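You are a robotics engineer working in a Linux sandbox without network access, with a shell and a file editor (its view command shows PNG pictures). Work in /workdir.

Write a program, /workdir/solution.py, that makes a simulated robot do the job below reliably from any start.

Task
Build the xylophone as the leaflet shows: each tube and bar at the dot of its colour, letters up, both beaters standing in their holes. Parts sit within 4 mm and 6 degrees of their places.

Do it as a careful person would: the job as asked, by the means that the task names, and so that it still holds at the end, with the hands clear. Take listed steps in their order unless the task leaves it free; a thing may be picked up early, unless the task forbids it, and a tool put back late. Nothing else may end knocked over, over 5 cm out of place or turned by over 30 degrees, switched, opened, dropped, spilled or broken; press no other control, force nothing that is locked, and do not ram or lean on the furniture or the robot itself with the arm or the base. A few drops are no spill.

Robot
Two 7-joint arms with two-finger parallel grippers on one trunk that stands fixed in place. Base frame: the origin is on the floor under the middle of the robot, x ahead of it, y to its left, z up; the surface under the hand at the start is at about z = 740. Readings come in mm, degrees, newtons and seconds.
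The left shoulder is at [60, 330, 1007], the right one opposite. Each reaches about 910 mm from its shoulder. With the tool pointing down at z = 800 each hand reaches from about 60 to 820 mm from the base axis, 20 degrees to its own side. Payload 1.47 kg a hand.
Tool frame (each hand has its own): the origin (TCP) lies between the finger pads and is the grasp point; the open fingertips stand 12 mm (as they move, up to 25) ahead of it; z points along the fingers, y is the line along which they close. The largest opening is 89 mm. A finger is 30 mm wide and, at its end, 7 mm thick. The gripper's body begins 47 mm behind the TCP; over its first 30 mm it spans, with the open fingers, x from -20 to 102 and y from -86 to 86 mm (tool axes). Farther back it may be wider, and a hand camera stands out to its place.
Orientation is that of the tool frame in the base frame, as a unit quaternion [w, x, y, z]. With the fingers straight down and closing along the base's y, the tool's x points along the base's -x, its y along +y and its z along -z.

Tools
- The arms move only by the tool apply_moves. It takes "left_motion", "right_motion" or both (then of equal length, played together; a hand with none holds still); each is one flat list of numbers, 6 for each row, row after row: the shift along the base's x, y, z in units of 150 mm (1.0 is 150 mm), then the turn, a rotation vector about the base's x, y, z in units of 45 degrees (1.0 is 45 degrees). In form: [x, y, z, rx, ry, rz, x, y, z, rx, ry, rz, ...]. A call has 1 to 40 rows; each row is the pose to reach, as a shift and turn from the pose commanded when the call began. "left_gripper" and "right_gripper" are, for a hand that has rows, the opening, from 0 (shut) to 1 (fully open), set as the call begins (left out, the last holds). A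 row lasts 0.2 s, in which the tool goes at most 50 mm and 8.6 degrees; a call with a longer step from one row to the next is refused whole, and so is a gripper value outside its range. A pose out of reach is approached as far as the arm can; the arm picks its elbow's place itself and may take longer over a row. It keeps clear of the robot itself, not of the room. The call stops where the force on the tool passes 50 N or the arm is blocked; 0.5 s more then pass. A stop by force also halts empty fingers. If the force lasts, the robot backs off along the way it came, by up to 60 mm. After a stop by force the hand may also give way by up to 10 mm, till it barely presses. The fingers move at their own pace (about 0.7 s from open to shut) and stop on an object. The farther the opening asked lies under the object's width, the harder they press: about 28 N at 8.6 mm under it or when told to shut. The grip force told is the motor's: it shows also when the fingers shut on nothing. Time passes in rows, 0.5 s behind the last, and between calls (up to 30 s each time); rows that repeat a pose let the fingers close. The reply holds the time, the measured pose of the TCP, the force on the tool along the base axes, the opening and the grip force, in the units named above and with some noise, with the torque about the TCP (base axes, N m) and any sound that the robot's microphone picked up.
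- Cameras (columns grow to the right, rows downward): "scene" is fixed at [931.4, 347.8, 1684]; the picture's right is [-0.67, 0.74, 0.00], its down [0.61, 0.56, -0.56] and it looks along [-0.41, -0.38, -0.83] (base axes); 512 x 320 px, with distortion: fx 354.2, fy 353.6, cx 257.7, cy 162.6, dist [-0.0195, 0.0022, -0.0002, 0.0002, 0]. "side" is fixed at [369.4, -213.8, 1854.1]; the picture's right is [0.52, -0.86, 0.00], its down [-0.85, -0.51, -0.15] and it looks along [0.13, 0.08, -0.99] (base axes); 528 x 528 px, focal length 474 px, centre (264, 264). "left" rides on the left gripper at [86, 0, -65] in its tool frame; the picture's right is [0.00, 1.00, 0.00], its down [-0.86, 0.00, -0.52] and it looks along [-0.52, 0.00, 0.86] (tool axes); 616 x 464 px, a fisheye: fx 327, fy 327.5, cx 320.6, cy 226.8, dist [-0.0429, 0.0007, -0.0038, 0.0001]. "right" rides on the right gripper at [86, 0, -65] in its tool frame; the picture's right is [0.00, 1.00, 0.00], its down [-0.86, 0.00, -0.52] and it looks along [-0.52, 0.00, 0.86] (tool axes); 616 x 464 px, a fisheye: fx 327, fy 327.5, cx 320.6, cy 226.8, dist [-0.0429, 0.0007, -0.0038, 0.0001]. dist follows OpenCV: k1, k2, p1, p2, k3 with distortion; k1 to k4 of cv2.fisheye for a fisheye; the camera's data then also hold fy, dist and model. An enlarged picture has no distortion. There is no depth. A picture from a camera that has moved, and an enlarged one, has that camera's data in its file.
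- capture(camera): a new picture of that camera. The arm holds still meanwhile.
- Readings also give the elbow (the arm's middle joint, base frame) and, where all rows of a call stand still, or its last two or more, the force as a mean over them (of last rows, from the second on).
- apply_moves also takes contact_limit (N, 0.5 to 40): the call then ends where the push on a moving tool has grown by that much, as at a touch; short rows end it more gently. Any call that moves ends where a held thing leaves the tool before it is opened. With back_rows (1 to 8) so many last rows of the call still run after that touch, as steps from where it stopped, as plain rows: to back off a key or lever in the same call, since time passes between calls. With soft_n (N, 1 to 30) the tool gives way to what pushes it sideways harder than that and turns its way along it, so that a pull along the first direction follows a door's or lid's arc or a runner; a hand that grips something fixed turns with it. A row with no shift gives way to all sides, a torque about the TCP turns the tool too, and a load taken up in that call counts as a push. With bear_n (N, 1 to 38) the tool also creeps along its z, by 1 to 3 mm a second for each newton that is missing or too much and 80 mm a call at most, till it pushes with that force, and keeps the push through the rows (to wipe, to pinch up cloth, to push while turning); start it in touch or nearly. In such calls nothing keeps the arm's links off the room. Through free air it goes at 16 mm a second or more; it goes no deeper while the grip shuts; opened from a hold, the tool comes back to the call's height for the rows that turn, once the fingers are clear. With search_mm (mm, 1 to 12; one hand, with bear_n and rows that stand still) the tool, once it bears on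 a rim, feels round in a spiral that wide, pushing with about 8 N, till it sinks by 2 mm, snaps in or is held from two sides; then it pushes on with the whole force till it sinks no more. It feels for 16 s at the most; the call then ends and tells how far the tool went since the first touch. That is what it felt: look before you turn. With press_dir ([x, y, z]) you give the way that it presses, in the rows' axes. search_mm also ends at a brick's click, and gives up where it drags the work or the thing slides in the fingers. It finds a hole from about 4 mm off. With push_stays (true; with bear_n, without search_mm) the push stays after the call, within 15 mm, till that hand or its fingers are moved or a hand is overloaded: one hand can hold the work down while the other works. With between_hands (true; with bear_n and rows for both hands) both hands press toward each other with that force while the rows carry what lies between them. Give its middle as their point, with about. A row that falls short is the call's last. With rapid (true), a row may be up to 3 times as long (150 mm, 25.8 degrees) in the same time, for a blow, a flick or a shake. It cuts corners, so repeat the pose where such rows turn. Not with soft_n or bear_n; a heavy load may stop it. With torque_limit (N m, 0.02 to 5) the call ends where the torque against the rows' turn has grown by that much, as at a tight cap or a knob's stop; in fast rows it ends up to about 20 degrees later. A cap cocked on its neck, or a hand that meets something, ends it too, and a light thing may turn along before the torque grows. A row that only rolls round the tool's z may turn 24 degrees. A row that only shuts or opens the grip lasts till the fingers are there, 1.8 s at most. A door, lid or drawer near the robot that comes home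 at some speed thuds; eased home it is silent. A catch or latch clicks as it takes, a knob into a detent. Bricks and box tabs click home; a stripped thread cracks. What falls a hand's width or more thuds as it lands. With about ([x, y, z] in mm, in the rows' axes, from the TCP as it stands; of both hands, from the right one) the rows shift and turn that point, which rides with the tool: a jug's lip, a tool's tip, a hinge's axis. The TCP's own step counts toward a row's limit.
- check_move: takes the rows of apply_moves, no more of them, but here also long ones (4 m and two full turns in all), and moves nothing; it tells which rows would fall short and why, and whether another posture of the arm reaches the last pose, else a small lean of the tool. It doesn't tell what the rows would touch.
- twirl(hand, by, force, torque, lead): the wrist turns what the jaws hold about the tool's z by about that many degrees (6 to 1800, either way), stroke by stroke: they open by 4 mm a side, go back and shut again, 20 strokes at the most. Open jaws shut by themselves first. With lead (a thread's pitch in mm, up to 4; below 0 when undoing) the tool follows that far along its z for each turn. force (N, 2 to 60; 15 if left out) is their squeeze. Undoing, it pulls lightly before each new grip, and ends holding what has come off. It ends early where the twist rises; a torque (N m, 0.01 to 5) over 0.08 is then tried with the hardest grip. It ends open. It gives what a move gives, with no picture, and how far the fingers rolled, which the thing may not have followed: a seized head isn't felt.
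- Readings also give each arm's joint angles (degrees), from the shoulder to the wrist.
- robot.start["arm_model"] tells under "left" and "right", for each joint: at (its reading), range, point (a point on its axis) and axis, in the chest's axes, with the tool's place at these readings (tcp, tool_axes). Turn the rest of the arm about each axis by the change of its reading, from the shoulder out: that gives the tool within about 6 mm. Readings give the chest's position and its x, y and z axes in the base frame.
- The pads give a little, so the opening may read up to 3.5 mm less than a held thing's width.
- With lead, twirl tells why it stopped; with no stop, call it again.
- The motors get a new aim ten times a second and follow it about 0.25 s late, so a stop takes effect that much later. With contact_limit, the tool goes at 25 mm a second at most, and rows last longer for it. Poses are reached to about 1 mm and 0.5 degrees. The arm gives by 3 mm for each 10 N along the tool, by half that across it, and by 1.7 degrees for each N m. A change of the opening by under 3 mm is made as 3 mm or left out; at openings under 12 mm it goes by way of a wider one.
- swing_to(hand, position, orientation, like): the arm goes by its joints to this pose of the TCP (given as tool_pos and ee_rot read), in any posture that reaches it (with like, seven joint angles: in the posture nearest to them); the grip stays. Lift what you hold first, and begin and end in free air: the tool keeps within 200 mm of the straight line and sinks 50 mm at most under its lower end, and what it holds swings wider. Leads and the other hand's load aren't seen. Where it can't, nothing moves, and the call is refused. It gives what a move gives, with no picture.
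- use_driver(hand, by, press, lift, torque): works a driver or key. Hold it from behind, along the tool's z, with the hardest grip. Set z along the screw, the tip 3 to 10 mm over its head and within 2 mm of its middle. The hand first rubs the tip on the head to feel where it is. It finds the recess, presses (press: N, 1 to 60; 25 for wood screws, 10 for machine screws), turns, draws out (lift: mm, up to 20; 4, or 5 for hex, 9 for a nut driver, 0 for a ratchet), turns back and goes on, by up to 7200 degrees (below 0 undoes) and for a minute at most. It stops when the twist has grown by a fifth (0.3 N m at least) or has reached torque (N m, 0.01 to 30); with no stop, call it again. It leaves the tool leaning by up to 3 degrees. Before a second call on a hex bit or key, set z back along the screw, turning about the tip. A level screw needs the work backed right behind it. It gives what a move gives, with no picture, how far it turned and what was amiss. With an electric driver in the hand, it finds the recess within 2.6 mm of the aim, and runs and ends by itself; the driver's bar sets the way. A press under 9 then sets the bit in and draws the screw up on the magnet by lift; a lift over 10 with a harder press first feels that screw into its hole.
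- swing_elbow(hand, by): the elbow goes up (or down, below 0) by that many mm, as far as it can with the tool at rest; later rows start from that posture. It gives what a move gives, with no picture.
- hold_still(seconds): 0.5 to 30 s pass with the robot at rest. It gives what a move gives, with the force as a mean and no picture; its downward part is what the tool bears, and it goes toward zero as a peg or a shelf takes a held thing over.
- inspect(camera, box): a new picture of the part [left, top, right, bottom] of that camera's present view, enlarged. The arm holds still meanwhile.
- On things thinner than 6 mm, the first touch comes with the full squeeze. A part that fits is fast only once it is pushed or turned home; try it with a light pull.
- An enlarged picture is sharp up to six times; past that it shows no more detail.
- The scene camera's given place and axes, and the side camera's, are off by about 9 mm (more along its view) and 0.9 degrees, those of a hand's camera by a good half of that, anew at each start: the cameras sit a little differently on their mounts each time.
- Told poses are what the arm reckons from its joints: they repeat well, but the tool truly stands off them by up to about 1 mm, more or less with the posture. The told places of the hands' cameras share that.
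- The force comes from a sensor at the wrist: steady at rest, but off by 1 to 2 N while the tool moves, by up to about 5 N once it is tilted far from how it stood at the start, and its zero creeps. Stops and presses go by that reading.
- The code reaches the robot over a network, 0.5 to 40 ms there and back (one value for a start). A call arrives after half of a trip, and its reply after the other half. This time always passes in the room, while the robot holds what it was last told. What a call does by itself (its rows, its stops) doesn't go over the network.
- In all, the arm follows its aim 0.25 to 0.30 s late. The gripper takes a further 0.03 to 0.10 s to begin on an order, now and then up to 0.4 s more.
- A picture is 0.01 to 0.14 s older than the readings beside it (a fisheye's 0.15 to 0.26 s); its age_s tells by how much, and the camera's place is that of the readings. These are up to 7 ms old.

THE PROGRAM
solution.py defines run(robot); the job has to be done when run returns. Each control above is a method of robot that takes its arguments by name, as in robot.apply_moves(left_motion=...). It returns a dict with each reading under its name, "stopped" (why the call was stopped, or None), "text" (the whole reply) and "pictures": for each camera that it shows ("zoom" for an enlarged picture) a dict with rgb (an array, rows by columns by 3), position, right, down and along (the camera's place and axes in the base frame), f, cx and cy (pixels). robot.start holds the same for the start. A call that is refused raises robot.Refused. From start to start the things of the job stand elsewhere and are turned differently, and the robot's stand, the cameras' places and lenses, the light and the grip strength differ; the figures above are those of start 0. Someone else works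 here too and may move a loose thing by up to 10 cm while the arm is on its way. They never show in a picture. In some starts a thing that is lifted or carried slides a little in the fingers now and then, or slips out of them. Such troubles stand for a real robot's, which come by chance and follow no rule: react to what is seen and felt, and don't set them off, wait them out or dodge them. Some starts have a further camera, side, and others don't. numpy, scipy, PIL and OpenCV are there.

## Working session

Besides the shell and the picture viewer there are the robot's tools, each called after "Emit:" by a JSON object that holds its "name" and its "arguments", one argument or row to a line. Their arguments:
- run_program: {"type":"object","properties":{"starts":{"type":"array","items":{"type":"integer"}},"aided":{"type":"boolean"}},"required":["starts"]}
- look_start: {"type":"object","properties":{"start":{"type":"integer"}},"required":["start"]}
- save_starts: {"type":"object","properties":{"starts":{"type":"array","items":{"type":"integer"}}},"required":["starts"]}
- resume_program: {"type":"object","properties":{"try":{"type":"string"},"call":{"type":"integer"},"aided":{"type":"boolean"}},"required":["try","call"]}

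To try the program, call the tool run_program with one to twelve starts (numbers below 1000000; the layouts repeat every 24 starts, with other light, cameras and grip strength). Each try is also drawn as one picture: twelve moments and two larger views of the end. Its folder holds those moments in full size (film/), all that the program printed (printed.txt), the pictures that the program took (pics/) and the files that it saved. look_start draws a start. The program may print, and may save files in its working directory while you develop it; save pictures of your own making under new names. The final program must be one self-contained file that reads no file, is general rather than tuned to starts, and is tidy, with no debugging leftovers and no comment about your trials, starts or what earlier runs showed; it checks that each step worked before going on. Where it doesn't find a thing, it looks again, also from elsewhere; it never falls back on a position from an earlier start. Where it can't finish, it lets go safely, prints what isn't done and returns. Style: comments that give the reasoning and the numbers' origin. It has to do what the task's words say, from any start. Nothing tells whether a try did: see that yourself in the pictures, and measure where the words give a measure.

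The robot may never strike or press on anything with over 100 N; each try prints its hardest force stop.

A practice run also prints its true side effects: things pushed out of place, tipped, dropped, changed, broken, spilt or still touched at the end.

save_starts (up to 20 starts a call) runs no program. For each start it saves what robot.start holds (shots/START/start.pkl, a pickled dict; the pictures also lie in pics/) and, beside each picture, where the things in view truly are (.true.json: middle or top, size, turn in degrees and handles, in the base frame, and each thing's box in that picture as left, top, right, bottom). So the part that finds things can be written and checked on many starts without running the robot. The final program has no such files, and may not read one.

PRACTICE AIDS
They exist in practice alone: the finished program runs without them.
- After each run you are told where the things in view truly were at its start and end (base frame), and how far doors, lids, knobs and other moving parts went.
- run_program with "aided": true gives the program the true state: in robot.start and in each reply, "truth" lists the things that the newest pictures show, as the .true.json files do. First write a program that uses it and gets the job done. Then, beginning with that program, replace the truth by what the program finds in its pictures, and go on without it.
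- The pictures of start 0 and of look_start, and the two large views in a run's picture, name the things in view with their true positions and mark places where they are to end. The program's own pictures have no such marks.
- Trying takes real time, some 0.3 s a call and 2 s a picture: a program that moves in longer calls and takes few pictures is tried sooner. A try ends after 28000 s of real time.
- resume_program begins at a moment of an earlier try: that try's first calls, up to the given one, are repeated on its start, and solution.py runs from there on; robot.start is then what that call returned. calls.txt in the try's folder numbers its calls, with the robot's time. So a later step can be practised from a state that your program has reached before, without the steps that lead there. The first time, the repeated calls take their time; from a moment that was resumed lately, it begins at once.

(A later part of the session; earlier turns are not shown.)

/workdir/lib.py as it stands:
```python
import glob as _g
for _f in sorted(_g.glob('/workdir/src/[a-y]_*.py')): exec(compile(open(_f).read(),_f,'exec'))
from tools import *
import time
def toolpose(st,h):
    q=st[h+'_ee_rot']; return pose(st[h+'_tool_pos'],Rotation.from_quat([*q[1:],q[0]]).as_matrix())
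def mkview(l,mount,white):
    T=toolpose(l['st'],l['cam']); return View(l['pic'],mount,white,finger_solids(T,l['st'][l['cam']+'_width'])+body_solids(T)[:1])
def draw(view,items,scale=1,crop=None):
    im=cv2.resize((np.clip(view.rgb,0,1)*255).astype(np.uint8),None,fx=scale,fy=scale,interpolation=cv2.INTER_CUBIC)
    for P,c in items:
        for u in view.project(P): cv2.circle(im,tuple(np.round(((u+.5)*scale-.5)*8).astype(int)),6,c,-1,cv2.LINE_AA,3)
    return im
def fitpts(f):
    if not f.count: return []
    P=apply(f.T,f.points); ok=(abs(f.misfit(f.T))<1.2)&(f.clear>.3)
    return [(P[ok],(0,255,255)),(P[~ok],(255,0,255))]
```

```bash
cd /workdir && cat src/g_scene.py
```

```text
# ---------------------------------------------------------------- where things are

SURE = 0.8          # true fits mostly get marks above this
FAIR = 0.72         # look-alikes stay below this
LIKELY = 0.6        # worth a closer look
# Where parts may be set down: well inside the table's edges and before the leaflet.
CELL = 4.0
CELLS = grid(np.arange(460, 690, CELL), np.arange(-400, 401, CELL), [TABLE]).reshape(-1, 201, 3)


def table(top):
    return Solid(np.eye(4), (0, -900, 0), (1200, 900, top))


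class Scene:
    """Keeps track of the frame and the parts, and takes the hands round them."""

    def __init__(self, robot):
        readings = dict(robot.start)
        self.left, self.right = Arm(robot, readings, "left"), Arm(robot, readings, "right")
        self.frame = Frame()
        self.tubes, self.bars = [Tube(i) for i in range(6)], [Bar(i) for i in range(6)]
        self.beaters = [Beater(0), Beater(1)]
        self.parts = [*self.tubes, *self.bars, *self.beaters]
        self.block = []                         # the wooden block in which the beaters come
        self.even = np.zeros(CELLS.shape[:2])   # how far round each cell no edge was seen
        self.arm = None                         # the one that is away from home

    def solids(self, without=None):
        solids = [] if self.frame.T is None else self.frame.solids(self.frame.T)
        for part in self.parts:
            if part is not without and part.T is not None:
                solids += part.solids(part.T)
        return solids + self.block

    def obstacles(self, part):
        """Also the table, as high as the boards on it (5 mm) unless the part lies lower."""
        lowest = TABLE + 5 if part.T is None else part.points(part.T)[:, 2].min()
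        return [*self.solids(part), table(np.clip(lowest, TABLE, TABLE + 5))]

    # ------------------------------------------------------------ getting about

    def go(self, *waypoints, **options):
        stopped = self.arm.move(*waypoints, **options)
        if stopped:
            raise Setback(f"the {self.arm.side} arm was stopped: {stopped}")

    def carry(self, goal, load=()):
        """Takes hand and load to the goal, no higher than keeps them 15 mm clear on the way."""
        arm = self.arm
        points = np.vstack([hand_points(round(arm.width))[::3], *(solid.surface(8) for solid in load)])
        solids = [*self.solids(), table(TABLE + 25)]        # for low things that aren't known
        way = [arm.tool, *arm.between(arm.tool, goal, 16)]
        heights = []
        for T in way:
            near = [solid for solid in solids if solid.distance(T[:3, 3]) < 300]
            clear = (h for h in range(0, 300, 8) if clearance(apply(T, points) + Z * h, near) > 15)
            heights.append(T[2, 3] + next(clear, 300))
        # Rise a step early and sink a step late, and don't dip between two obstacles.
        heights = maximum_filter1d(heights, 3)
        heights = np.minimum(np.maximum.accumulate(heights), np.maximum.accumulate(heights[::-1])[::-1])
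        self.go(*(arm.within_reach(raised(T, z - T[2, 3])) for T, z in zip(way, heights)), goal, step=24)

    def travel(self, arm, goal, opening):
        """Takes an empty hand to the goal: on a long way up, across by the joints, and down."""
        if self.arm not in (None, arm):
            self.park()
        self.arm = arm
        if norm(gap(arm.tool, goal)) < 70:
            self.carry(goal)
            if abs(arm.width - opening) > 10:
                arm.set_fingers(opening)
            return
        # A swing may sink by 50 mm. Nothing stands higher than the beaters, wherever they are.
        top = max([TABLE + 180, *(p.T[2, 3] for p in self.beaters if p.T is not None)]) + 75
        up, over = (arm.within_reach(raised(T, max(0, top - apply(T, hand_points(OPEN))[:, 2].min())))
                    for T in (arm.tool, goal))
        if norm(gap(arm.tool, up)) > 5:
            self.go(up)
        if arm.swing(over):
            raise Setback(f"the {arm.side} arm was stopped on its way")
        self.go(goal, opening=opening)

    def park(self):
        if self.arm:
            self.travel(self.arm, self.arm.home, OPEN)
            self.arm = None

    def look_at(self, target, distance, tilt=31, bearing=0, arm=None):
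        """A picture from that far, or from higher where the hand has no room."""
        if arm is None:
            near = self.left if target[1] > 0 else self.right
            arm = self.arm if self.arm and target[1] * self.arm.sign > -100 else near
        T = arm.viewpoint(np.asarray(target, float), bearing * arm.sign, tilt, distance)
        while room(arm, [T], OPEN, self.solids()) < 25:
            T = arm.within_reach(raised(T, 15))
        self.travel(arm, T, OPEN)
        return arm.look()

    # ------------------------------------------------------------ the frame

    def fit_frame(self, view, guess, screens=()):
        slack = [10, 10, 10, 1.5, 1.5, 4]       # enough for a camera not yet calibrated
        for reach in (8, 3):
            built_in = [s for part in self.parts if part.seated for s in part.solids(guess @ part.place)]
            fit = Fit(view, self.frame, guess, slack, reach, [*screens, *built_in])
            guess = fit.T
        return fit

    def spot_frame(self, view, screens=()):
        """The frame's fit, wherever it stands in the picture; None if it isn't there."""
        layers = self.frame.template([bar.slot for bar in self.bars if bar.seated])
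        fits = [self.fit_frame(view, pose((x, y, DECK)) @ turn(Z, yaw + half), screens)
                for _, x, y, yaw in scan(view, layers, MIDDLE, 280, np.arange(0, 360, 4), 4, 6)
                for half in (0, 180)]
        best = max(fits, key=lambda fit: fit.support * ramp(fit.count, 0, 100))
        return best if best.support > 0.77 and best.count > 80 else None

    def set_frame(self, T):
        self.frame.T = T
        for part in self.parts:
            if part.seated:
                part.T = T @ part.place

    def find_frame(self, arm):
        for x, y, height in ((590, 120, 380), (540, 20, 320), (680, 40, 340), (600, 250, 340)):
            fit = self.spot_frame(self.look_at((x, y * arm.sign, DECK), height, arm=arm))
            if fit:
                return self.set_frame(fit.T)
        raise Setback("the frame wasn't found")

    def calibrate_camera(self, arm):
        """The frame is seen from all round; what is left over is the camera's mount error."""
        for _ in range(3):
            if self.frame.T is None:
                self.find_frame(arm)
            fits = []
            for bearing, tilt, distance in ((70, 31, 240), (-40, 52, 250), (-70, 31, 240), (0, 15, 260)):
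                view = self.look_at(self.frame.T[:3, 3], distance, tilt, bearing, arm)
                fit = self.fit_frame(view, self.frame.T)
                if fit.support < 0.77:
                    fit = self.spot_frame(view)
                if fit:
                    fits.append(fit)
                    self.frame.T = fit.T
            if len(fits) >= 3:
                mount, T, misfit = calibrate(fits)
                if misfit < 1.0:
                    arm.mount = mount
                    return self.set_frame(T)
            self.frame.T = None
        raise Setback(f"the {arm.side} camera couldn't be calibrated")

    def follow_frame(self, view, screens=()):
        """Measures the frame anew. Returns False if it is seen not to be where it was."""
        screens = [*screens, *(s for p in self.parts if p.T is not None for s in p.solids(p.T))]
        level = pose((*self.frame.T[:2, 3], DECK)) @ turn(Z, heading(self.frame.T[:3, 0]))
        fit = Fit(view, self.frame, level, [2, 2, 0.5, 0.1, 0.1, 1], 3, screens)
        if fit.count > 60 and fit.support > 0.6:
            self.set_frame(fit.T)
        return fit.count <= 60 or fit.support > 0.6

    # ------------------------------------------------------------ the parts

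    def spot(self, view, part, centre, radius, rests, mistaken=()):
        """The part's best sighting in the picture, as (mark, pose)."""
        screens = self.solids(part)
        twins = [solid for other in self.parts if other is not part and other.stuff == part.stuff
                 and other.T is not None for solid in other.solids(other.T)]
        best = (0.0, None)
        for rest in rests:
            for mark, T in part.sightings(view, rest, centre, radius, screens):
                middle = apply(T, part.middle)
                if (mark > best[0] and clearance(middle[None], twins) > 6
                        and screens[0].distance(T[:3, 3]) > 0       # not inside the frame
                        and all(norm(middle - wrong) > 15 for wrong in mistaken)):
                    best = (mark, T)
            if best[0] > SURE + 0.05:
                break
        return best

    def note_even_spots(self, view):
        seen = view.sees(CELLS.reshape(-1, 3), self.solids()[:1]).reshape(self.even.shape)
        even = seen & (view.sample("uneven", view.project(CELLS)) < 0.5)
        self.even = np.maximum(self.even, CELL * cv2.distanceTransform(np.uint8(even), cv2.DIST_L2, 5))

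    def survey(self, arm, parts, spots):
        """Looks straight down on the spots and keeps the best sighting of each part."""
        marks = dict.fromkeys(parts, LIKELY)
        for x, y in spots:
            view = self.look_at((x, y, TABLE), 370, arm=arm)
            self.note_even_spots(view)
            for part in parts:
                if marks[part] < SURE + 0.1:
                    mark, T = self.spot(view, part, view.eye, 290, part.rests()[:2])
                    if mark > marks[part]:
                        marks[part], part.T = mark, T

    def note_block(self):
        """It is 160 by 50 by 45 mm, with the beaters 80 mm apart along its middle."""
        if all(beater.T is not None for beater in self.beaters):
            a, b = (apply(beater.T, beater.leads[0]) for beater in self.beaters)
            if abs(norm(b - a) - 80) < 15:
                T = pose((*(a + b)[:2] / 2, TABLE)) @ turn(Z, heading(b - a))
                self.block = [Solid(T, (-82, -27, 0), (82, 27, 45))]

    def search(self, part):
        """Looks for the part all over the table, beginning where it was last."""
        spots = sorted(grid([500, 700], [-380, -190, 0, 190, 380]), key=lambda s: norm(s - part.last_seen))
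        mistaken = []
        for x, y in [part.last_seen, *spots]:
            view = self.look_at((x, y, TABLE), 370)
            self.note_even_spots(view)
            for _ in range(2):
                mark, T = self.spot(view, part, view.eye, 250, part.rests() + part.odd_rests(), mistaken)
                if mark < LIKELY:
                    break
                # A look-alike doesn't hold up when it is seen nearer and from another side.
                part.T = T
                if self.look_closely(self.look_at(part.points(T).mean(0), 220, 40), part) > FAIR:
                    return
                mistaken.append(apply(T, part.middle))
                part.T = None
        raise Setback("it wasn't found")

    def look_closely(self, view, wanted):
        """Measures the wanted part and its neighbours anew, and returns the wanted one's mark."""
        centre = apply(wanted.T, wanted.middle)
        for part in [p for p in self.parts if p is not wanted and not p.seated] + [wanted]:
            mark, T, rests, screens = 0.0, None, part.rests(), self.solids(part)
            if part.T is not None:
                middle = apply(part.T, part.middle)
                if part is not wanted and (norm(middle - centre) > 170
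                                           or part.in_sight(view, part.T, screens) < 0.7):
                    continue
                mark, T = part.judge(view, part.T, screens)
                rests.insert(0, pose(-middle * [1, 1, 0]) @ part.T)
            if mark < SURE:
                again = self.spot(view, part, centre if T is None else middle, 130, rests)
                if again[0] > mark + 0.05:
                    mark, T = again
            if mark > (LIKELY if part is wanted else SURE):
                part.T = T
            elif part.T is not None and (part is wanted or mark < 0.35):
                part.lose(middle)
        if mark > LIKELY and norm((wanted.T - self.frame.T @ wanted.place)[:3, 3]) < 10:
            self.check(view, wanted)
        return mark

    def check(self, view, part):
        """Notes whether the part is seen to sit in its place, within the 4 mm and 6 degrees."""
        self.follow_frame(view)
        place, screens = self.frame.T @ part.place, self.solids(part)
        fit = Fit(view, part, place, [3, 3, 4, 3, 3, 3], 4, screens)
        T, centre = part.right_way(view, fit.T, screens), part.leads.mean(0) / 2
        part.seated = bool(fit.support > 0.65 and norm(apply(T, centre) - apply(place, centre)) < 3.5
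                           and norm(gap(place, T)[3:]) < 4.5)
        part.T = place if part.seated else T
```

```bash
cd /workdir && cat src/h_job.py; cat dev_tail.py; cat build.py lg.sh
```

```text
# ---------------------------------------------------------------- the job

ATTEMPTS = 14       # for each part; one that has fallen may take three to four
TOUCH = 5           # N; the force reading is off by up to 2 N while the tool moves


class Job(Scene):
    """Takes the parts to their places one by one."""

    def __init__(self, robot):
        super().__init__(robot)
        self.grip = None        # how the hand at work holds its part

    # ------------------------------------------------------------ planning

    def places(self, part):
        """Puts in its place, where it may be let go once it is 8 mm in."""
        return [Put(cost, self.frame.T @ part.place @ lean, min(30, part.travel - 8))
                for cost, lean in part.leeway]

    def stands(self, arm, part):
        """Puts on even, open spots of the table, turned so that the next grip comes easily."""
        solids, puts = self.solids(part), []
        here = arm.tool[:3, 3] if part.T is None else part.T[:3, 3]
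        costs = (6 * ramp(self.even, 30, 12) + norm(CELLS - here, axis=2) / 150
                 + 6 * ramp(clearance(CELLS[:, :, None] + Z * 20, solids), 130, 30))
        for _ in range(6):
            best = np.unravel_index(costs.argmin(), costs.shape)
            spot, facing = CELLS[best], heading(arm.shoulder - CELLS[best])
            for cost, attitude in part.stands:
                rest = part.resting(attitude, TABLE + 5)
                for yaw in part.yaws(rest, 30):
                    T = pose(spot * [1, 1, 0]) @ turn(Z, yaw) @ rest
                    points = part.points(T)
                    free = clearance(points, solids)
                    if free > 12 and (np.abs(points - MIDDLE)[:, :2] < (190, 460)).all():
                        askew = abs(abs(wrap(yaw - facing)) - 50) / 30 * (rest[2, 2] < 0.1)
                        puts.append(Put(costs[best] + cost + askew + 4 * ramp(free, 60, 12), T, 6))
            costs[norm(CELLS - spot, axis=2) < 70] = np.inf
        return puts

    def plan(self, part):
        """Directly to its place if one grip serves at both ends. Else it is set down for a new
        grip, and if there is no room for any grip, it is dragged."""
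        solids = self.obstacles(part)
        arms = [self.left, self.right][::1 if part.T[1, 3] > -60 else -1]

        def examine(cost, option, bound):
            arm, grip, puts = option
            pick = best_pick(arm, part, grip, solids, bound - cost)
            put = pick and best_put(arm, pick.tool, part, grip, puts, solids, bound - cost - pick.cost)
            return put and pick._replace(cost=cost + pick.cost + put.cost)

        # To line a part up, the camera has to look down on it.
        grips, places = part.grips(), self.places(part)
        sighted = [g for g in grips if angle(apply(inv(g.T), CAMERA) - part.leads.mean(0), Z) < 50]
        plan = cheapest([(grip.cost + 6 * (arm is arms[1]), (arm, grip, places))
                         for arm in arms for grip in sighted], examine)
        if plan:
            return plan._replace(direct=True)
        for arm in arms:
            stands = self.stands(arm, part)
            plan = plan or cheapest([(grip.cost, (arm, grip, stands)) for grip in grips], examine)
        plan = plan or best_drag(arms[0], part, solids) or best_drag(arms[1], part, solids)
        if plan is None:
            raise Setback("no hand has room and reach to take it")
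        return plan

    # ------------------------------------------------------------ taking a part

    def approach(self, part):
        """Brings a hand over the part and returns the plan, or None if the part is in its place.

        The part may be moved while the arm is on its way, so the last look comes last.
        """
        seen_from = None
        for _ in range(8):
            if part.T is None:
                self.search(part)
            if part.seated:
                return None
            plan = self.plan(part)
            hover = plan.arm.within_reach(backed(plan.tool, HOVER))
            if seen_from is not None and plan.arm is self.arm and norm(gap(seen_from, hover)) < 18:
                return plan
            self.travel(plan.arm, hover, plan.opening)
            self.look_closely(self.arm.look(), part)
            seen_from = None if part.T is None else hover
            if part.T is None:
                part.missed.append(plan.tool)
        raise Setback("it couldn't be seen clearly")

    def pick(self, part, plan):
        arm = self.arm
        part.missed.append(plan.tool)
        self.go(backed(plan.tool, 32), opening=plan.opening)
        touched = arm.move(plan.tool, step=5, contact_limit=TOUCH + 1)
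        if norm(gap(arm.tool, plan.tool)[:3]) > 5:
            raise Setback("the fingers met something on the way down")
        if touched:         # the tips come forward as they shut
            self.go(raised(arm.tool, 2))
        arm.set_fingers(0)
        if not arm.holds or abs(arm.width - plan.grip.span) > 8:
            raise Setback(f"the fingers shut to {arm.width:.0f} mm, not {plan.grip.span:.0f}")
        # The fingers centre the part between them.
        astray = (inv(arm.tool) @ part.T - plan.grip.T)[:3, 3]
        self.grip = plan.grip._replace(T=pose(astray * [1, 0, 1]) @ plan.grip.T)
        part.missed.pop()
        part.lose(part.T[:3, 3])
        self.go(raised(arm.tool, part.lift), step=15)

    def drag(self, part, plan):
        """The pads hold better than the table, so the part comes along under the fingertips."""
        arm = self.arm
        arm.set_fingers(0)
        self.go(backed(plan.tool, 14))
        if not arm.move(raised(plan.tool, -8), step=2, contact_limit=TOUCH):
            raise Setback("the fingertips didn't meet it")
        self.go(pose(plan.drag) @ arm.tool, step=5, bear_n=6, press_dir=[0, 0, -1])
        part.T = pose(plan.drag) @ part.T
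        self.go(backed(arm.tool, HOVER))

    # ------------------------------------------------------------ with the part in hand

    def measure_grip(self, view, part):
        """Where the part is in the fingers now. It can only slide and turn between the pads."""
        tool = self.arm.tool

        def fit(guess):
            return Fit(view, part, tool @ guess, part.play, 3, axes=tool[:3, :3])

        def mark(fit):      # a beater's ball alone would fit at any angle
            return fit.support * ramp(fit.count, 0, 60)

        best = fit(self.grip.T)
        if mark(best) < SURE:
            slides = grid(np.arange(-12, 13, 6), [0], [-5, 0, 5, 10], [0], np.arange(-30, 31, 5), [0])
            other = max((fit(nudge(self.grip.T, slide)) for slide in slides), key=mark)
            if mark(other) > mark(best) + 0.08:
                best = other
        if mark(best) < 0.55:
            raise Setback("it isn't seen well in the fingers")
        self.grip = self.grip._replace(T=inv(tool) @ best.T)

    def steer(self, goal, **options):
        """Takes the held part straight to that pose. Returns whether it touched something."""
        stopped = self.arm.move(goal @ inv(self.grip.T), **options)
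        if not self.arm.holds:
            raise Setback("it slipped out of the fingers")
        return bool(stopped)

    def choose_put(self, part, puts):
        put = best_put(self.arm, self.arm.tool, part, self.grip, puts, self.obstacles(part))
        if put is None:
            raise Setback("it can't be put there as it is held")
        return put

    def hover(self, part, put, height):
        """Carries the part to that height over its goal and measures it there."""
        self.carry(self.arm.within_reach(raised(put.goal, height) @ inv(self.grip.T)),
                   part.solids(self.grip.T))
        if not self.arm.holds:
            raise Setback("it slipped out of the fingers")
        view = self.arm.look()
        self.measure_grip(view, part)
        return view

    def line_up(self, part, height):
        """Holds the part over its place, measuring both in one picture. Returns the put."""
        put = self.choose_put(part, self.places(part))
        for _ in range(4):
            view = self.hover(part, put, part.travel + height)
            load = part.solids(self.arm.tool @ self.grip.T)
            if not self.follow_frame(view, load):
                self.go(self.arm.within_reach(raised(self.arm.tool, 130)))
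                fit = self.spot_frame(self.arm.look(), part.solids(self.arm.tool @ self.grip.T))
                if fit is None:
                    raise Setback("the frame isn't seen where it was")
                self.set_frame(fit.T)
            put = self.choose_put(part, self.places(part))
            if norm(gap(self.arm.tool @ self.grip.T, raised(put.goal, part.travel + height))) < 4 + height / 3:
                break
        return put

    def feel_way_in(self, part, put):
        """Tries gently to enter, each time where the hole most likely is after the misses so far.

        The arm lands up to 0.5 mm off its aim, which is most of the clearance.
        """
        entry = raised(put.goal, part.travel)
        spots = grid(np.arange(-6, 6.1, 0.5), np.arange(-6, 6.1, 0.5), [0]) * part.clearance
        odds = np.exp(-(norm(spots, axis=1) / (3 * part.clearance)) ** 2)
        for _ in range(8):
            aim = pose(spots[odds.argmax()]) @ entry
            odds[odds.argmax()] /= 2
            self.steer(raised(aim, 7))
            self.steer(raised(aim, 4))
            if not self.steer(raised(aim, -8), step=1.5, contact_limit=TOUCH):
                return True
            tried = (apply(self.arm.tool @ self.grip.T, part.leads) - apply(entry, part.leads)).mean(0)
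            odds *= 0.15 + ramp(norm((spots - tried)[:, :2], axis=1) / part.clearance, 0.5, 1.5)
        return False

    def insert(self, part):
        self.line_up(part, 50)      # from here a part clears the pins, even if the frame has moved
        for _ in range(3):
            put = self.line_up(part, 10)
            if self.feel_way_in(part, put):
                # On from where it went in. Should it bind, it slides home once it is let go.
                T = self.arm.tool @ self.grip.T
                self.steer(raised(T, put.goal[2, 3] + put.drop - T[2, 3]), step=4, contact_limit=TOUCH + 1)
                self.let_go(part)
                return self.check(self.arm.look(), part)
        raise Setback("it doesn't go in")

    def set_down(self, part):
        """Sets the held part on the table, or as gently as can be right where it is."""
        try:
            stands = self.stands(self.arm, part)
            self.hover(part, self.choose_put(part, stands), 45)
            goal = self.choose_put(part, stands).goal
            self.carry(raised(goal, 15) @ inv(self.grip.T), part.solids(self.grip.T))
        except Setback:
            if not self.arm.holds:
                raise
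        T = self.arm.tool @ self.grip.T
        self.steer(raised(T, TABLE - 6 - part.points(T)[:, 2].min()), step=3, contact_limit=TOUCH)
        self.let_go(part)

    def let_go(self, part):
        arm = self.arm
        part.T, self.grip = arm.tool @ self.grip.T, None
        arm.set_fingers(max(arm.width + SLACKEN + 1, 14))       # the opening reads a little low in a hold
        self.go(backed(arm.tool, 28), step=10)
        self.go(arm.within_reach(backed(arm.tool, 30)))

    def recover(self, part):
        """After a setback: leaves the hand empty and in free air."""
        arm = self.arm
        if self.grip and arm.holds:
            with contextlib.suppress(Setback):
                return self.set_down(part)
        if self.grip:
            part.lose((arm.tool @ self.grip.T)[:3, 3])
            self.grip = None
        if arm:
            arm.set_fingers(max(arm.width + SLACKEN, 36))
            arm.move(arm.within_reach(backed(arm.tool, HOVER)))

    # ------------------------------------------------------------ the whole

    def install(self, part):
        """Works on the part till it is seen in its place, or three approaches in a row fail."""
        fruitless = 0
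        for _ in range(ATTEMPTS):
            if part.seated or fruitless == 3:
                return
            fruitless += 1
            try:
                plan = self.approach(part)
                fruitless = 0
                if plan and plan.grip:
                    self.pick(part, plan)
                    (self.insert if plan.direct else self.set_down)(part)
                elif plan:
                    self.drag(part, plan)
            except Setback as setback:
                print(f"{part.name}: {setback}")
                self.recover(part)

    def inspect(self):
        """A last look at all that shows from above; the tubes were checked before they were covered."""
        view = self.look_at(self.frame.T[:3, 3], 300)
        for part in self.bars + self.beaters:
            if part.seated:
                self.check(view, part)

    def build(self):
        for arm in (self.left, self.right):
            arm.swing(arm.home)
        self.calibrate_camera(self.right)
        self.survey(self.right, self.bars, ((540, -300), (720, -300)))
        self.calibrate_camera(self.left)
        self.survey(self.left, self.tubes + self.beaters, ((500, 170), (500, 360), (690, 280)))
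        self.note_block()
        for _ in range(2):
            for part in self.parts:
                if part not in self.bars or self.tubes[part.slot].seated:      # a bar covers its hole
                    self.install(part)
            self.inspect()
            if all(part.seated for part in self.parts):
                break


def run(robot):
    job = Job(robot)
    for step in (job.build, job.park):
        try:
            step()
        except Setback as setback:
            print(setback)
    missing = [part.name for part in job.parts if not part.seated]
    print("Not in place: " + ", ".join(missing) if missing else "The xylophone is built.")


# ======================================================== development tracing
import pickle, time as _time, traceback, builtins
_L=[]; _V=[]; _F=[]; _J=[None]
def _n(*a):
    _L.append(' '.join(str(x) for x in a))
def _r(v,k=1): return '['+' '.join('%g'%(x+0) for x in np.round(np.asarray(v,float),k))+']'
def _wrap(cls,name,after=None,before=None):
    f=getattr(cls,name)
    def g(self,*a,**k):
        if before: before(self,*a,**k)
        r=f(self,*a,**k)
        if after: after(self,r,*a,**k)
        return r
    setattr(cls,name,g)
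_calls=[0]
def _call(s,r,name,**k):
    _calls[0]+=1; R=s.readings
    _n(f"  #{_calls[0]} {s.side[0]} {name[:5]} n{len(k.get(s.side+'_motion',[]))//6}",{a:(round(b,2) if isinstance(b,float) else b) for a,b in k.items() if 'motion' not in a and a not in('position','orientation','like','hand')} or '',R[s.side+'_tool_pos'],'F',R[s.side+'_wrist_force'],'w',s.width,'q',[int(x) for x in R[s.side+'_joint angles']],'t',R['time_s'],r or '')
    if 'short' in R['text'] or 'thud' in R['text']: _n('   TEXT',[l for l in R['text'].split('\n') if 'short' in l or 'thud' in l])
_wrap(Arm,'call',_call)
class _Tap:
    def __init__(s,robot): s._r=robot; s.start=robot.start; s.Refused=robot.Refused; s.truth=None
    def __getattr__(s,k): return getattr(s._r,k)
    def capture(s,**k):
        r=s._r.capture(**k); _calls[0]+=1; s.truth=r.get('truth'); s.pic={a:b for a,b in r['pictures'][k['camera']].items() if a!='rgb'}; return r
def _look(s,v):
    v.id=len(_V); _V.append(dict(side=s.side,pic=s.robot.pic,mount=s.mount,white=s.white,tool=s.tool,width=s.width,truth=s.robot.truth,call=_calls[0],frame=_J[0].frame.T,parts=[(p.T,p.seated) for p in _J[0].parts],grip=getattr(_J[0],'grip',None) and tuple(_J[0].grip)))
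    _n(f"  #{_calls[0]} VIEW {v.id}")
_wrap(Arm,'look',_look)
def _fit(s,r,view,shape,guess,*a,**k):
    _F.append((view.id,getattr(shape,'name','frame'),s.T,s.support,s.count))
_wrap(Fit,'__init__',_fit)
def _tr(part,T):
    t=_V[-1]['truth']
    if not t or T is None: return ''
    name=part.name.replace('tube','resonator') if 'beater' not in part.name else 'xylophone beater'
    c=apply(T,part.middle if 'beater' not in part.name else (0,0,-80.5)); q=[x for x in t if x['name']==name]
    if not q: return 'truth?'
    q=min(q,key=lambda x:norm(c-x['centre'])); return f"err{_r(c-q['centre'],0)} tilt{angle(T[:3,2],Z):.0f}/{q['tilt']}"
_wrap(Scene,'calibrate_camera',lambda s,r,arm:_n('CAL',arm.side,_r(arm.mount,2),'frame',_r(s.frame.T[:3,3]),round(heading(s.frame.T[:3,0]),1)))
_wrap(Scene,'spot',lambda s,r,v,part,c,rad,rests,*a,**k:_n(' SPOT' if len(rests)>6 else ' spot','v%d'%v.id,part.name,round(r[0],2),r[1] is not None and _r(r[1][:3,3],0),_tr(part,r[1])))
_wrap(Scene,'look_closely',lambda s,r,v,part:_n(' close','v%d'%v.id,round(r,2),part.T is not None and _r(part.T[:3,3],0),_tr(part,part.T)))
_old=[None]
_wrap(Scene,'follow_frame',lambda s,r,*a:_n(' frame',r,round(_F[-1][3],2),_F[-1][4],_r(gap(_old[0],s.frame.T),2)),lambda s,*a:_old.__setitem__(0,s.frame.T))
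def _gd(T): return f"az{azimuth(T):.0f} tilt{np.degrees(np.arctan2(T[2,0],-T[2,2])):.0f} lean{np.degrees(np.arcsin(T[2,1])):.0f}"
_wrap(Job,'pick',None,lambda s,part,r:_n(' PICK',round(r.cost,1),r.arm.side[0],_gd(r.tool),'open',round(r.opening),'direct' if r.direct else 'STAGE'))
_wrap(Job,'drag',None,lambda s,part,r:_n(' DRAG',round(r.cost,1),r.arm.side[0],_gd(r.tool),_r(r.drag,0)))
def _bs(v,part): 
    f=[f for f in _F if f[0]==v.id and f[1]==part.name]; return f"{f[0][3]:.2f}/{f[0][4]}"+(f" best{max(x[3] for x in f):.2f}" if len(f)>1 else '') if f else '-'
_wrap(Job,'measure_grip',lambda s,r,v,part:_n(' grip','v%d'%v.id,_bs(v,part),_r(gap(_old[0],s.grip.T)),_tr(part,s.arm.tool@s.grip.T)),lambda s,*a:_old.__setitem__(0,s.grip.T))
_wrap(Job,'feel_way_in',lambda s,r,part,put:_n(' feel',r,'pecks',(_calls[0]-_old[0])//3,'drop',put.drop,'cost',round(put.cost,1),_gd(s.arm.tool)),lambda s,*a:_old.__setitem__(0,_calls[0]))
_wrap(Job,'let_go',lambda s,r,part:_n(' let go',_r(part.T[:3,3],0),'tilt',round(angle(part.T[:3,2],Z))))
_wrap(Scene,'check',lambda s,r,v,part:_n(' CHECK' if part.seated else ' CHECK-NO','v%d'%v.id,part.name,round(_F[-1][3],2),_r(gap(s.frame.T@part.place,_F[-1][2])),_tr(part,_F[-1][2])))
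_wrap(Job,'install',None,lambda s,part:part.seated or _n('INSTALL',part.name,'call',_calls[0],'cpu',round(_time.process_time())))
_wrap(Job,'__init__',lambda s,r,*a:_J.__setitem__(0,s))
_wrap(Setback,'__init__',lambda s,r,*a:_n('SETBACK #%d'%_calls[0],*a))
def inject(chance,seed,most=2):
    """development only: lets the part fall somewhere on the way"""
    rng=np.random.default_rng(seed); go=Scene.go; carry=Scene.carry; state={'on':False}; count={}
    def carry2(s,goal,load=()):
        key=sum(p.seated for p in s.parts)
        state['on']=bool(load) and norm(gap(s.arm.tool,goal)[:3])>90 and count.get(key,0)<most and rng.random()<chance
        count[key]=count.get(key,0)+state['on']
        carry(s,goal,load)
    def go2(s,*w,**k):
        if not state['on']: return go(s,*w,**k)
        state['on']=False; i=int(rng.integers(1,len(w))); go(s,*w[:i],**k); s.arm.move(*w[i:i+3],opening=s.arm.width+10,**k); s.arm.set_fingers(0)
        _n('INJECT at',_r(s.arm.tool[:3,3],0)); raise Setback('injected drop')
    Scene.carry=carry2; Scene.go=go2
_run=run
def run(robot):
    try: DEV(_Tap(robot)) if 'DEV' in globals() else _run(_Tap(robot))
    except Exception: _n(traceback.format_exc()); print(traceback.format_exc()[-700:])
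    _n('END call',_calls[0],'cpu',round(_time.process_time()))
    open('log.txt','w').write('\n'.join(_L)+'\n'); pickle.dump((_V,_F),open('log.pkl','wb'))
import glob,sys
s=''.join(open(f).read() for f in sorted(glob.glob('/workdir/src/[a-y]_*.py')))
if 'final' not in sys.argv: s+=open('/workdir/dev_tail.py').read()
for a in sys.argv[1:]:
    if a.endswith('.py'): s+='\n'+open(a).read()
compile(s,'solution.py','exec'); open('/workdir/solution.py','w').write(s); print(len(s.split('\n')),'lines')
#!/bin/bash
# lg.sh run [pattern] : condensed log
for d in /workdir/runs/$1; do echo "== $d"; grep -v "^  #" $d/log.txt | grep -v "^ spot\|astray\|^ frame True" | sed 's/np.float64//g' | cut -c1-${2:-150}; done
```

```bash
cd /workdir && ./lg.sh 012_start8 130 | tail -60; ls runs/012_start8 runs/012_start8/film
```

```text
 let go [482 -94 882] tilt 0
 CHECK v67 purple bar 0.99 [-0.1 -0.7 -1.2 0.2 0.5 0.2] err[-1 1 -1] tilt1/0
INSTALL beater 1 call 321 cpu 68
 close v68 0.89 [624 250 916] err[-2 0 -1] tilt1/0
 PICK 0.6 l az30 tilt24 lean-1 open 40 direct
 grip v69 0.89/99 [0.7 0.6 -1 -0.4 0.2 -0.2] err[-1 0 0] tilt0/1
 grip v70 0.81/101 [0 0 -0.1 -0.1 0.9 0] err[0 0 0] tilt1/0
 feel True pecks 1 drop 0.0 cost 0.0 az-24 tilt23 lean-1
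 let go [522 -145 963] tilt 0
 CHECK v71 beater 1 0.92 [-1.2 -2.1 -0.6 0.8 0.4 0] err[-2 0 -1] tilt1/0
INSTALL beater 2 call 344 cpu 68
 close v72 1.0 [622 332 915] err[-2 0 -3] tilt0/0
 PICK 0.4 l az-45 tilt24 lean-0 open 40 direct
 grip v73 0.98/98 [1.6 0.5 -2.3 0.2 -0.1 0.1] err[-1 1 0] tilt0/1
 grip v74 0.93/101 [0.2 -0.3 -0.1 0 0.8 0] err[0 -1 0] tilt1/0
 feel False pecks 8 drop 0.0 cost 0.0 az-40 tilt24 lean0
 grip v75 0.78/101 best1.00 [0.4 0 -0.5 0.2 -3.2 0.1] err[0 0 1] tilt4/4
 grip v76 0.94/96 [-0.6 0.2 0.4 -0.1 0.7 0] err[0 0 0] tilt1/0
 feel True pecks 1 drop 0.0 cost 0.1 az-25 tilt26 lean0
 let go [453 -153 963] tilt 0
 CHECK-NO v77 beater 2 0.39 [-0.3 0.6 -0.2 -0.8 -0.1 0] err[-1 2 0] tilt1/2
 CHECK v78 beater 2 0.97 [0.7 -3.5 -2.4 1.6 0.2 0] err[-1 1 -2] tilt2/2
 close v78 0.73 [453 -153 964] err[-1 2 0] tilt0/2
 CHECK v79 red bar 0.96 [0.1 0.1 -0.5 0.3 0.3 -0.1] err[-2 1 -1] tilt0/0
 CHECK v79 orange bar 0.77 [0.4 0.8 0.6 0.8 -0.2 0] err[-2 1 1] tilt1/0
 CHECK v79 yellow bar 1.0 [0.7 0.7 0.5 0.5 -0.3 -0.2] err[-1 1 0] tilt1/0
 CHECK v79 green bar 0.99 [0.2 0.6 1.2 -0.2 0.1 0.6] err[0 1 1] tilt0/0
 CHECK v79 blue bar 1.0 [1 -0.8 -0.6 1.3 -0.1 -0.4] err[-1 1 -1] tilt1/0
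 CHECK v79 purple bar 1.0 [0.6 -0.4 1 1.1 -0.4 0.3] err[1 1 1] tilt1/0
 CHECK v79 beater 1 0.92 [0.6 -1.5 -1.8 -0.8 -0.4 0] err[2 -2 -1] tilt1/0
 CHECK-NO v79 beater 2 0.0 [0 0 0 0 0 0] err[0 2 0] tilt0/2
INSTALL beater 2 call 403 cpu 75
 CHECK-NO v80 beater 2 0.92 [2 -4.4 -2.3 0.9 1 0] err[-1 -1 -2] tilt1/2
 close v80 0.8 [454 -157 961] err[-1 -1 -2] tilt1/2
 PICK 0.3 r az51 tilt24 lean-1 open 40 direct
 grip v81 0.89/100 [0.4 0.3 -0.9 0.8 0.7 0.3] err[-1 0 -1] tilt2/1
 grip v82 0.91/100 [0.4 0.3 0 0 1 0] err[0 1 -1] tilt1/0
 feel True pecks 1 drop 0.0 cost 0.1 az51 tilt22 lean1
 let go [453 -153 964] tilt 0
 CHECK-NO v83 beater 2 0.95 [0.9 2.2 -2.3 0.7 -1.1 0] err[1 1 -3] tilt1/1
 CHECK-NO v84 beater 2 1.0 [1.1 2.3 -2.4 0.4 -0.9 0] err[1 1 -3] tilt1/1
 close v84 0.97 [453 -151 961] err[1 1 -3] tilt1/1
 PICK 0.3 r az51 tilt25 lean0 open 40 direct
 grip v85 0.84/98 [0.5 0.5 -0.8 0 -0.4 0] err[1 2 -1] tilt0/2
 grip v86 0.90/100 [0.2 0 0.5 -0.1 0.8 0] err[2 2 -2] tilt1/2
 feel False pecks 8 drop 0.0 cost 0.1 az51 tilt24 lean-0
 grip v87 0.58/100 best0.85 [5 -0.2 -6 1.6 -5.8 0.8] err[0 1 5] tilt6/6
 grip v88 0.96/93 [-4.2 0.4 5.2 0.2 1 0.1] err[0 1 0] tilt1/0
 feel True pecks 1 drop 0.0 cost 0.3 az66 tilt28 lean2
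 let go [452 -153 964] tilt 0
 CHECK v89 beater 2 1.0 [-0.1 -0.9 -2.8 1 -0.2 0] err[0 1 -3] tilt1/0
 CHECK v90 red bar 0.97 [0.2 0 -0.8 0.4 0.3 -0.1] err[-2 1 -1] tilt1/0
 CHECK v90 orange bar 0.77 [0.3 0.7 0.5 0.7 -0.1 0] err[-2 0 1] tilt1/0
 CHECK v90 yellow bar 1.0 [0.7 0.6 0.2 0.5 -0.2 -0.1] err[-1 1 0] tilt1/0
 CHECK v90 green bar 0.99 [0.1 0.5 0.9 -0.2 -0.2 0.6] err[0 1 1] tilt0/0
 CHECK v90 blue bar 1.0 [1 -0.8 -0.5 1.4 -0.1 -0.4] err[0 1 -1] tilt1/0
 CHECK v90 purple bar 1.0 [0.5 -0.6 0.3 1 -0.6 0.4] err[1 1 0] tilt1/0
 CHECK-NO v90 beater 1 0.91 [0.7 -1.7 -2.4 -0.9 -0.5 0] err[2 -2 -1] tilt1/0
 CHECK-NO v90 beater 2 0.0 [0 0 0 0 0 0] err[2 0 0] tilt0/0
END call 476 cpu 81
runs/012_start8:
calls.txt
film
film.png
log.pkl
log.txt
pics
printed.txt
solution.py

runs/012_start8/film:
00_0s.png
01_26s.png
02_65s.png
03_91s.png
04_126s.png
05_180s.png
06_225s.png
07_320s.png
08_398s.png
09_493s.png
10_675s.png
11_739s.png
```

```bash
cd /workdir && ./lg.sh 012_start1 130 | awk '/INSTALL purple bar/{f=1} f' | head -150; cat dbg.py
```

```text
INSTALL purple bar call 300 cpu 78
 close v62 0.96 [697 -330 763] err[0 0 -4] tilt2/0
 PICK 6.1 r az90 tilt29 lean6 open 49 direct
SETBACK #310 the right arm was stopped: stopped in row 4 (right hand): the held thing left the tool
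 SPOT v63 purple bar 1.0 [697 -330 766] err[0 0 -1] tilt4/0
 close v64 1.0 [696 -331 765] err[-1 0 -2] tilt3/0
 close v65 0.99 [698 -332 765] err[1 -1 -2] tilt1/0
 PICK 5.9 r az86 tilt30 lean6 open 49 direct
 grip v66 0.94/86 [-0.2 0.6 -0.3 -0.2 0.8 -0.8] err[1 -2 -2] tilt1/2
 grip v67 0.98/86 [0 -0.1 -0.4 0.1 0.4 -0.1] err[1 -1 -2] tilt1/1
 feel True pecks 1 drop 8.0 cost 3.2 az106 tilt30 lean5
 let go [696 37 880] tilt 0
 CHECK-NO v68 purple bar 0.99 [-1.1 -0.9 -3.5 -1 0.1 0] err[0 -1 -3] tilt1/0
 CHECK v69 purple bar 0.96 [-1.1 -0.1 0.8 -0.5 -0.5 0.4] err[0 0 1] tilt1/0
 close v69 0.96 [697 37 872] err[2 0 0] tilt0/0
INSTALL beater 1 call 346 cpu 97
 close v70 0.86 [705 246 915] err[0 1 -2] tilt0/0
 PICK 0.3 l az-45 tilt24 lean-0 open 40 direct
 grip v71 0.94/98 [1.4 0.1 -1.1 -0.2 0.2 -0.1] err[1 0 -1] tilt0/0
 grip v72 0.79/98 best1.00 [0.1 -0.2 -0.4 0 0.5 0] err[2 -1 -1] tilt1/0
 feel True pecks 1 drop 0.0 cost 0.0 az-28 tilt23 lean0
 let go [739 86 963] tilt 1
 CHECK-NO v73 beater 1 1.0 [2.1 2.5 -3.3 0.4 3.5 0] err[-3 2 -3] tilt4/1
 CHECK-NO v74 beater 1 0.74 [2.3 2.1 -4.3 -1.1 0.7 0] err[2 1 -4] tilt1/1
 close v74 0.86 [742 89 959] err[2 1 -4] tilt1/1
 PICK 0.0 l az-28 tilt24 lean1 open 40 direct
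 grip v75 0.92/100 [0.6 0 -2.2 -0.5 0.6 -0.2] err[1 0 -1] tilt1/1
 grip v76 0.69/101 best1.00 [-0.1 -0.2 -0.1 0.7 -9.9 0.4] err[-10 8 -1] tilt10/1
 grip v77 0.74/75 best1.00 [-0.5 0 0.4 -1.1 5.7 -0.6] err[-4 3 -3] tilt6/9
 feel False pecks 8 drop 0.0 cost 0.1 az-43 tilt28 lean-1
 grip v78 0.80/96 best1.00 [0.8 0.3 -0.9 -0.1 -4.5 0] err[-4 5 0] tilt4/0
 feel False pecks 8 drop 0.0 cost 0.2 az-43 tilt32 lean-1
 grip v79 0.89/93 [0.2 -0.3 0.1 -0.3 3.7 -0.2] err[1 0 -1] tilt4/4
 feel True pecks 1 drop 0.0 cost 0.1 az-43 tilt28 lean-1
 let go [738 86 963] tilt 0
 CHECK-NO v80 beater 1 0.41 [-0.3 0.3 1 -1 -1.3 0] err[6 -4 1] tilt2/2
 CHECK-NO v81 beater 1 0.52 [-1 -0.6 1.2 -0.4 -1.1 0] err[4 -3 1] tilt1/2
 close v81 0.93 [738 85 965] err[4 -3 1] tilt1/2
 PICK 0.2 l az-43 tilt25 lean-0 open 40 direct
 grip v82 0.71/101 best1.00 [-7.2 0 -0.1 -0.2 1.2 -0.1] err[0 0 -1] tilt1/1
 grip v83 0.75/103 best1.00 [0.1 -0.2 0.1 -0.1 0.5 -0.1] err[1 -1 -1] tilt1/0
 feel True pecks 1 drop 0.0 cost 0.2 az-28 tilt22 lean-0
 let go [739 86 964] tilt 0
 CHECK-NO v84 beater 1 0.84 [-3.1 -3.4 -3.3 1.1 -0.7 0] err[0 0 -3] tilt1/2
 CHECK v85 beater 1 0.81 [-2.9 -3.4 -3.5 1.8 -2.2 0] err[2 1 -3] tilt3/2
 close v85 0.78 [739 86 964] err[2 2 0] tilt0/2
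INSTALL beater 2 call 458 cpu 124
 close v86 0.88 [705 325 915] err[0 0 -3] tilt0/0
 PICK 0.8 l az-45 tilt31 lean-0 open 40 direct
 grip v87 0.80/83 best1.00 [1 -0.3 -1.7 0.2 -0.5 0.2] err[0 0 -2] tilt1/1
 grip v88 0.85/84 [0.4 0 -0.3 0.2 1 0.1] err[1 0 0] tilt1/0
 feel True pecks 1 drop 0.0 cost 0.1 az-28 tilt31 lean1
 let go [760 19 964] tilt 0
 CHECK-NO v89 beater 2 0.98 [-1.1 1.1 -3.7 -1 0 0] err[0 -1 -3] tilt1/0
 CHECK v90 beater 2 1.0 [-0.8 0.9 -2.7 0 0 0] err[1 0 -2] tilt0/0
 close v90 0.88 [760 19 964] err[2 -1 1] tilt0/0
 CHECK v91 red bar 0.93 [-1.6 0.1 1.4 0.3 1.4 -0.3] err[1 -1 2] tilt1/0
 CHECK v91 orange bar 0.99 [-0.7 -0.6 1.9 -0.7 1.5 -0.6] err[1 -1 2] tilt2/0
 CHECK v91 yellow bar 0.97 [-1.8 -0.7 1.7 -0.2 0.5 -0.2] err[1 -1 2] tilt1/0
 CHECK v91 green bar 0.96 [-1.3 -0.1 2.5 0.2 0.4 0.3] err[1 -1 3] tilt0/0
 CHECK v91 blue bar 1.0 [-1.4 -0.6 0.4 -0.2 -0.6 0.1] err[1 -1 1] tilt1/0
 CHECK v91 purple bar 1.0 [-1.8 0.2 2.5 0.6 0.6 0.1] err[1 -1 3] tilt1/0
 CHECK-NO v91 beater 1 1.0 [0.9 -1.8 -3.9 1.4 -1 0] err[5 2 -4] tilt2/2
 CHECK-NO v91 beater 2 1.0 [2.5 0.8 -2.5 0 -1.3 0] err[7 -1 -1] tilt1/0
INSTALL beater 1 call 485 cpu 130
 CHECK-NO v92 beater 1 0.74 [-3.4 -2.1 -5.5 2.1 -1.6 0] err[2 2 -5] tilt3/2
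 close v92 0.78 [737 83 958] err[2 2 -5] tilt3/2
 PICK 0.0 l az-28 tilt24 lean-3 open 40 direct
 grip v93 0.75/99 best1.00 [0.5 0 -3 -0.7 -5.6 -0.3] err[-6 5 -2] tilt5/2
 grip v94 0.94/91 [1.5 0 -0.8 -0.6 0.3 -0.4] err[-5 5 -1] tilt1/5
 feel False pecks 8 drop 0.0 cost 0.1 az-43 tilt29 lean-2
 grip v95 0.79/94 best1.00 [-0.5 -0.1 0.5 -0.3 -2 -0.1] err[-6 5 -2] tilt2/4
 feel False pecks 8 drop 0.0 cost 0.2 az-43 tilt31 lean-2
 grip v96 0.90/90 [0.3 0 -0.3 -0.5 2.3 -0.3] err[1 0 -2] tilt2/2
 feel True pecks 1 drop 0.0 cost 0.1 az-43 tilt29 lean-2
 let go [739 86 964] tilt 0
 CHECK v97 beater 1 0.95 [-0.4 0.8 -3.2 -1.2 -0.2 0] err[1 -1 -2] tilt1/0
INSTALL beater 2 call 557 cpu 140
 CHECK-NO v98 beater 2 1.0 [-1.4 0.9 -3.9 -1.4 -0.9 0] err[2 -2 -3] tilt2/0
 close v98 0.91 [758 20 960] err[2 -2 -3] tilt2/0
 PICK 0.6 l az-43 tilt33 lean0 open 40 direct
 grip v99 0.74/81 best1.00 [1.7 -0.3 -2 0.1 -0.8 0.1] err[1 -1 -1] tilt1/2
 grip v100 0.89/82 [0.2 0.3 -0.3 -0.2 0.6 -0.1] err[2 -2 -1] tilt0/1
 feel False pecks 8 drop 0.0 cost 0.1 az-28 tilt32 lean-0
 grip v101 0.74/85 best1.00 [0.6 0.2 -0.4 0.6 -3.5 0.4] err[0 0 1] tilt4/4
 grip v102 0.93/67 [-0.3 0.2 0.7 0.4 0.7 0.3] err[1 -1 -1] tilt1/1
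 feel True pecks 1 drop 0.0 cost 0.1 az-43 tilt34 lean1
 let go [760 19 963] tilt 0
 CHECK-NO v103 beater 2 1.0 [1.4 2.8 -2.5 0 0 0] err[1 2 -3] tilt0/1
 CHECK-NO v104 beater 2 1.0 [0.9 2.1 -3 -2.6 -0.5 0] err[1 -3 -3] tilt3/1
 close v104 0.82 [761 21 961] err[1 -3 -3] tilt3/1
 PICK 0.7 l az-43 tilt33 lean2 open 40 direct
 grip v105 0.61/80 best1.00 [1.3 0 -1.5 0.3 -2.4 0.2] err[0 0 0] tilt3/3
 grip v106 0.92/71 [-0.1 -0.1 0.2 0.5 0.3 0.3] err[2 0 0] tilt1/0
 feel True pecks 1 drop 0.0 cost 0.1 az-43 tilt33 lean1
 let go [760 19 963] tilt 0
 CHECK-NO v107 beater 2 1.0 [1.5 -2.5 -3.6 0 0 0] err[1 -2 -4] tilt0/1
 CHECK-NO v108 beater 2 0.24 [0.8 -1.3 0 -0.2 0.2 0] err[0 -1 0] tilt0/1
 close v108 0.83 [761 18 963] err[0 -1 0] tilt0/1
 PICK 0.5 l az-28 tilt31 lean0 open 40 direct
 grip v109 0.66/79 best1.00 [0.7 0.1 1.1 -0.4 0.9 -0.2] err[2 -3 0] tilt1/1
 grip v110 0.84/85 [-0.2 -0.2 0.3 -0.3 0.4 -0.2] err[3 -3 -1] tilt1/2
 feel False pecks 8 drop 0.0 cost 0.2 az-28 tilt30 lean-1
 grip v111 0.86/88 [0 0.1 0.1 0 0.3 0] err[4 -4 -1] tilt0/4
 feel False pecks 8 drop 0.0 cost 0.2 az-28 tilt30 lean-1
 grip v112 0.69/87 best1.00 [-0.2 -0.1 -0.4 -0.2 0.5 -0.1] err[8 -6 -1] tilt1/6
 feel False pecks 8 drop 0.0 cost 0.3 az-28 tilt29 lean-1
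SETBACK #707 it doesn't go in
SETBACK #707 it can't be put there as it is held
 let go [759 19 1008] tilt 1
 close v113 0.66 [861 -63 744] err[45 -152 -10] tilt86/87
 close v114 0.62 [857 -62 747] err[42 -150 -7] tilt86/87
 close v115 0.54 False 
 SPOT v116 beater 2 0.64 [856 -61 749] err[-68 -39 -4] tilt86/87
 close v117 0.57 False 
 SPOT v116 beater 2 0.61 [856 -64 809] err[39 -146 28] tilt66/87
 close v118 0.69 [855 -71 795] err[-2 -16 16] tilt67/87
 SPOT v119 beater 2 0.66 [843 -53 787] err[-14 9 33] tilt86/87
 close v120 0.63 [760 -27 917] err[22 -112 -45] tilt1/0
 SPOT v119 beater 2 0.59 [524 248 904] err[-238 91 -8] tilt68/0
 SPOT v121 beater 2 0.69 [523 46 903] err[-242 28 -11] tilt66/0
 close v122 0.55 False 
 SPOT v121 beater 2 0.58 [566 -142 895] err[-98 -196 8] tilt87/0
 SPOT v123 beater 2 0.53 [807 24 870] err[6 -56 121] tilt89/87
 SPOT v124 beater 2 0.65 [593 -587 789] err[-297 -678 38] tilt87/87
 close v125 0.51 False 
 SPOT v124 beater 2 0.63 [633 -214 961] err[-128 -248 23] tilt45/0
 close v126 0.5 False 
 SPOT v127 beater 2 0.7 [601 -45 856] err[-170 -88 34] tilt138/0
 close v128 0.74 [649 -34 852] err[-124 -82 31] tilt139/0
 close v129 0.33 False 
 SPOT v130 beater 2 0.72 [858 -62 753] err[42 -145 33] tilt111/87
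 close v131 0.78 [860 -61 750] err[2 0 -4] tilt86/87
 close v132 0.91 [857 -62 748] err[-2 0 -3] tilt88/87
 DRAG 26.6 r az33 tilt50 lean0 [-43 -20 0]
 close v133 0.96 [850 -61 749] err[-1 0 -3] tilt87/87
 close v134 0.97 [849 -60 747] err[-2 1 -4] tilt88/87
 DRAG 26.5 r az33 tilt50 lean0 [-43 -21 0]
 close v135 0.56 False 
 SPOT v136 beater 2 0.65 [842 -60 745] err[57 -115 48] tilt129/87
 close v137 0.6 False 
 SPOT v136 beater 2 0.57 [584 -90 853] err[-98 -171 27] tilt135/0
 SPOT v138 beater 2 0.63 [494 228 867] err[-246 62 -18] tilt88/0
 close v139 0.6 False 
 SPOT v138 beater 2 0.57 [524 242 904] err[-237 85 -7] tilt69/0
 SPOT v140 beater 2 0.64 [584 -77 758] err[-81 -141 -98] tilt109/0
 close v141 0.31 False 
 SPOT v140 beater 2 0.64 [818 -84 811] err[-17 -27 34] tilt69/87
 close v142 0.62 [844 -62 748] err[77 -122 -6] tilt86/87
 SPOT v143 beater 2 0.75 [685 -16 851] err[-54 -47 27] tilt136/0
from lib import *
import sys,os
PARTS=[*[Tube(i) for i in range(6)],*[Bar(i) for i in range(6)],Beater(0),Beater(1)]; BY={p.name:p for p in PARTS}; BY['frame']=Frame()
class Run:
    def __init__(s,name):
        s.dir=sorted(glob.glob(f'/workdir/runs/{name}*'))[0]; s.V,s.F=pickle.load(open(s.dir+'/log.pkl','rb'))
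        s.files=sorted(f for f in glob.glob(s.dir+'/pics/*.png') if not os.path.basename(f).startswith('000'))
        s.files=s.files[len(s.files)-len(s.V):]
    def view(s,i):
        d=s.V[i]; pic=dict(d['pic'],rgb=cv2.imread(s.files[i])[...,::-1].copy())
        v=View(pic,d['mount'],d['white'],finger_solids(d['tool'],d['width'])+body_solids(d['tool'])[:1]); v.d=d; return v
    def screens(s,i,name):
        d=s.V[i]; out=[] if name=='frame' or d['frame'] is None else Frame().solids(d['frame'])
        for p,(T,_) in zip(PARTS,d['parts']):
            if T is not None and p.name!=name: out+=p.solids(T)
        return out
    def best(s,i,name):
        f=[f for f in s.F if f[0]==i and f[1]==name]; return max(f,key=lambda f:f[3]*min(1,f[4]/60)) if f else None
def crop(v,fit,size=400,pad=1.25):
    uv=v.project(apply(fit.T,fit.points)); c=(uv.max(0)+uv.min(0))/2; r=max(20,(uv.max(0)-uv.min(0)).max()/2*pad); k=size/(2*r)
    M=np.array([[k,0,size/2-k*c[0]],[0,k,size/2-k*c[1]]]); im=cv2.warpAffine((np.clip(v.rgb,0,1)*255).astype(np.uint8),M,(size,size),flags=cv2.INTER_CUBIC)
    for P,col in fitpts(fit):
        for u in v.project(P): cv2.circle(im,tuple(np.round((u@M[:,:2].T+M[:,2])*8).astype(int)),9,col,-1,cv2.LINE_AA,3)
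    return im
def label(im,t): cv2.putText(im,t,(4,14),0,.45,(255,255,0),1,cv2.LINE_AA); return im
if __name__=='__main__':
    ims=[]; r=None
    for a in sys.argv[1:]:
        if ':' not in a: r=Run(a); continue
        i,name=a.split(':'); i=int(i); v=r.view(i); name=name.replace('_',' ')
        if not name: ims.append(label(draw(v,[]),a)); continue
        b=r.best(i,name)
        if b is None: print("no fit",a); continue
        f=Fit(v,BY[name],b[2],[.01]*6,1,r.screens(i,name)); ims.append(label(crop(v,f),f'{a} {f.support:.2f}'))
    sheet(ims,4 if max(i.shape[1] for i in ims)<500 else 3,'a')
```

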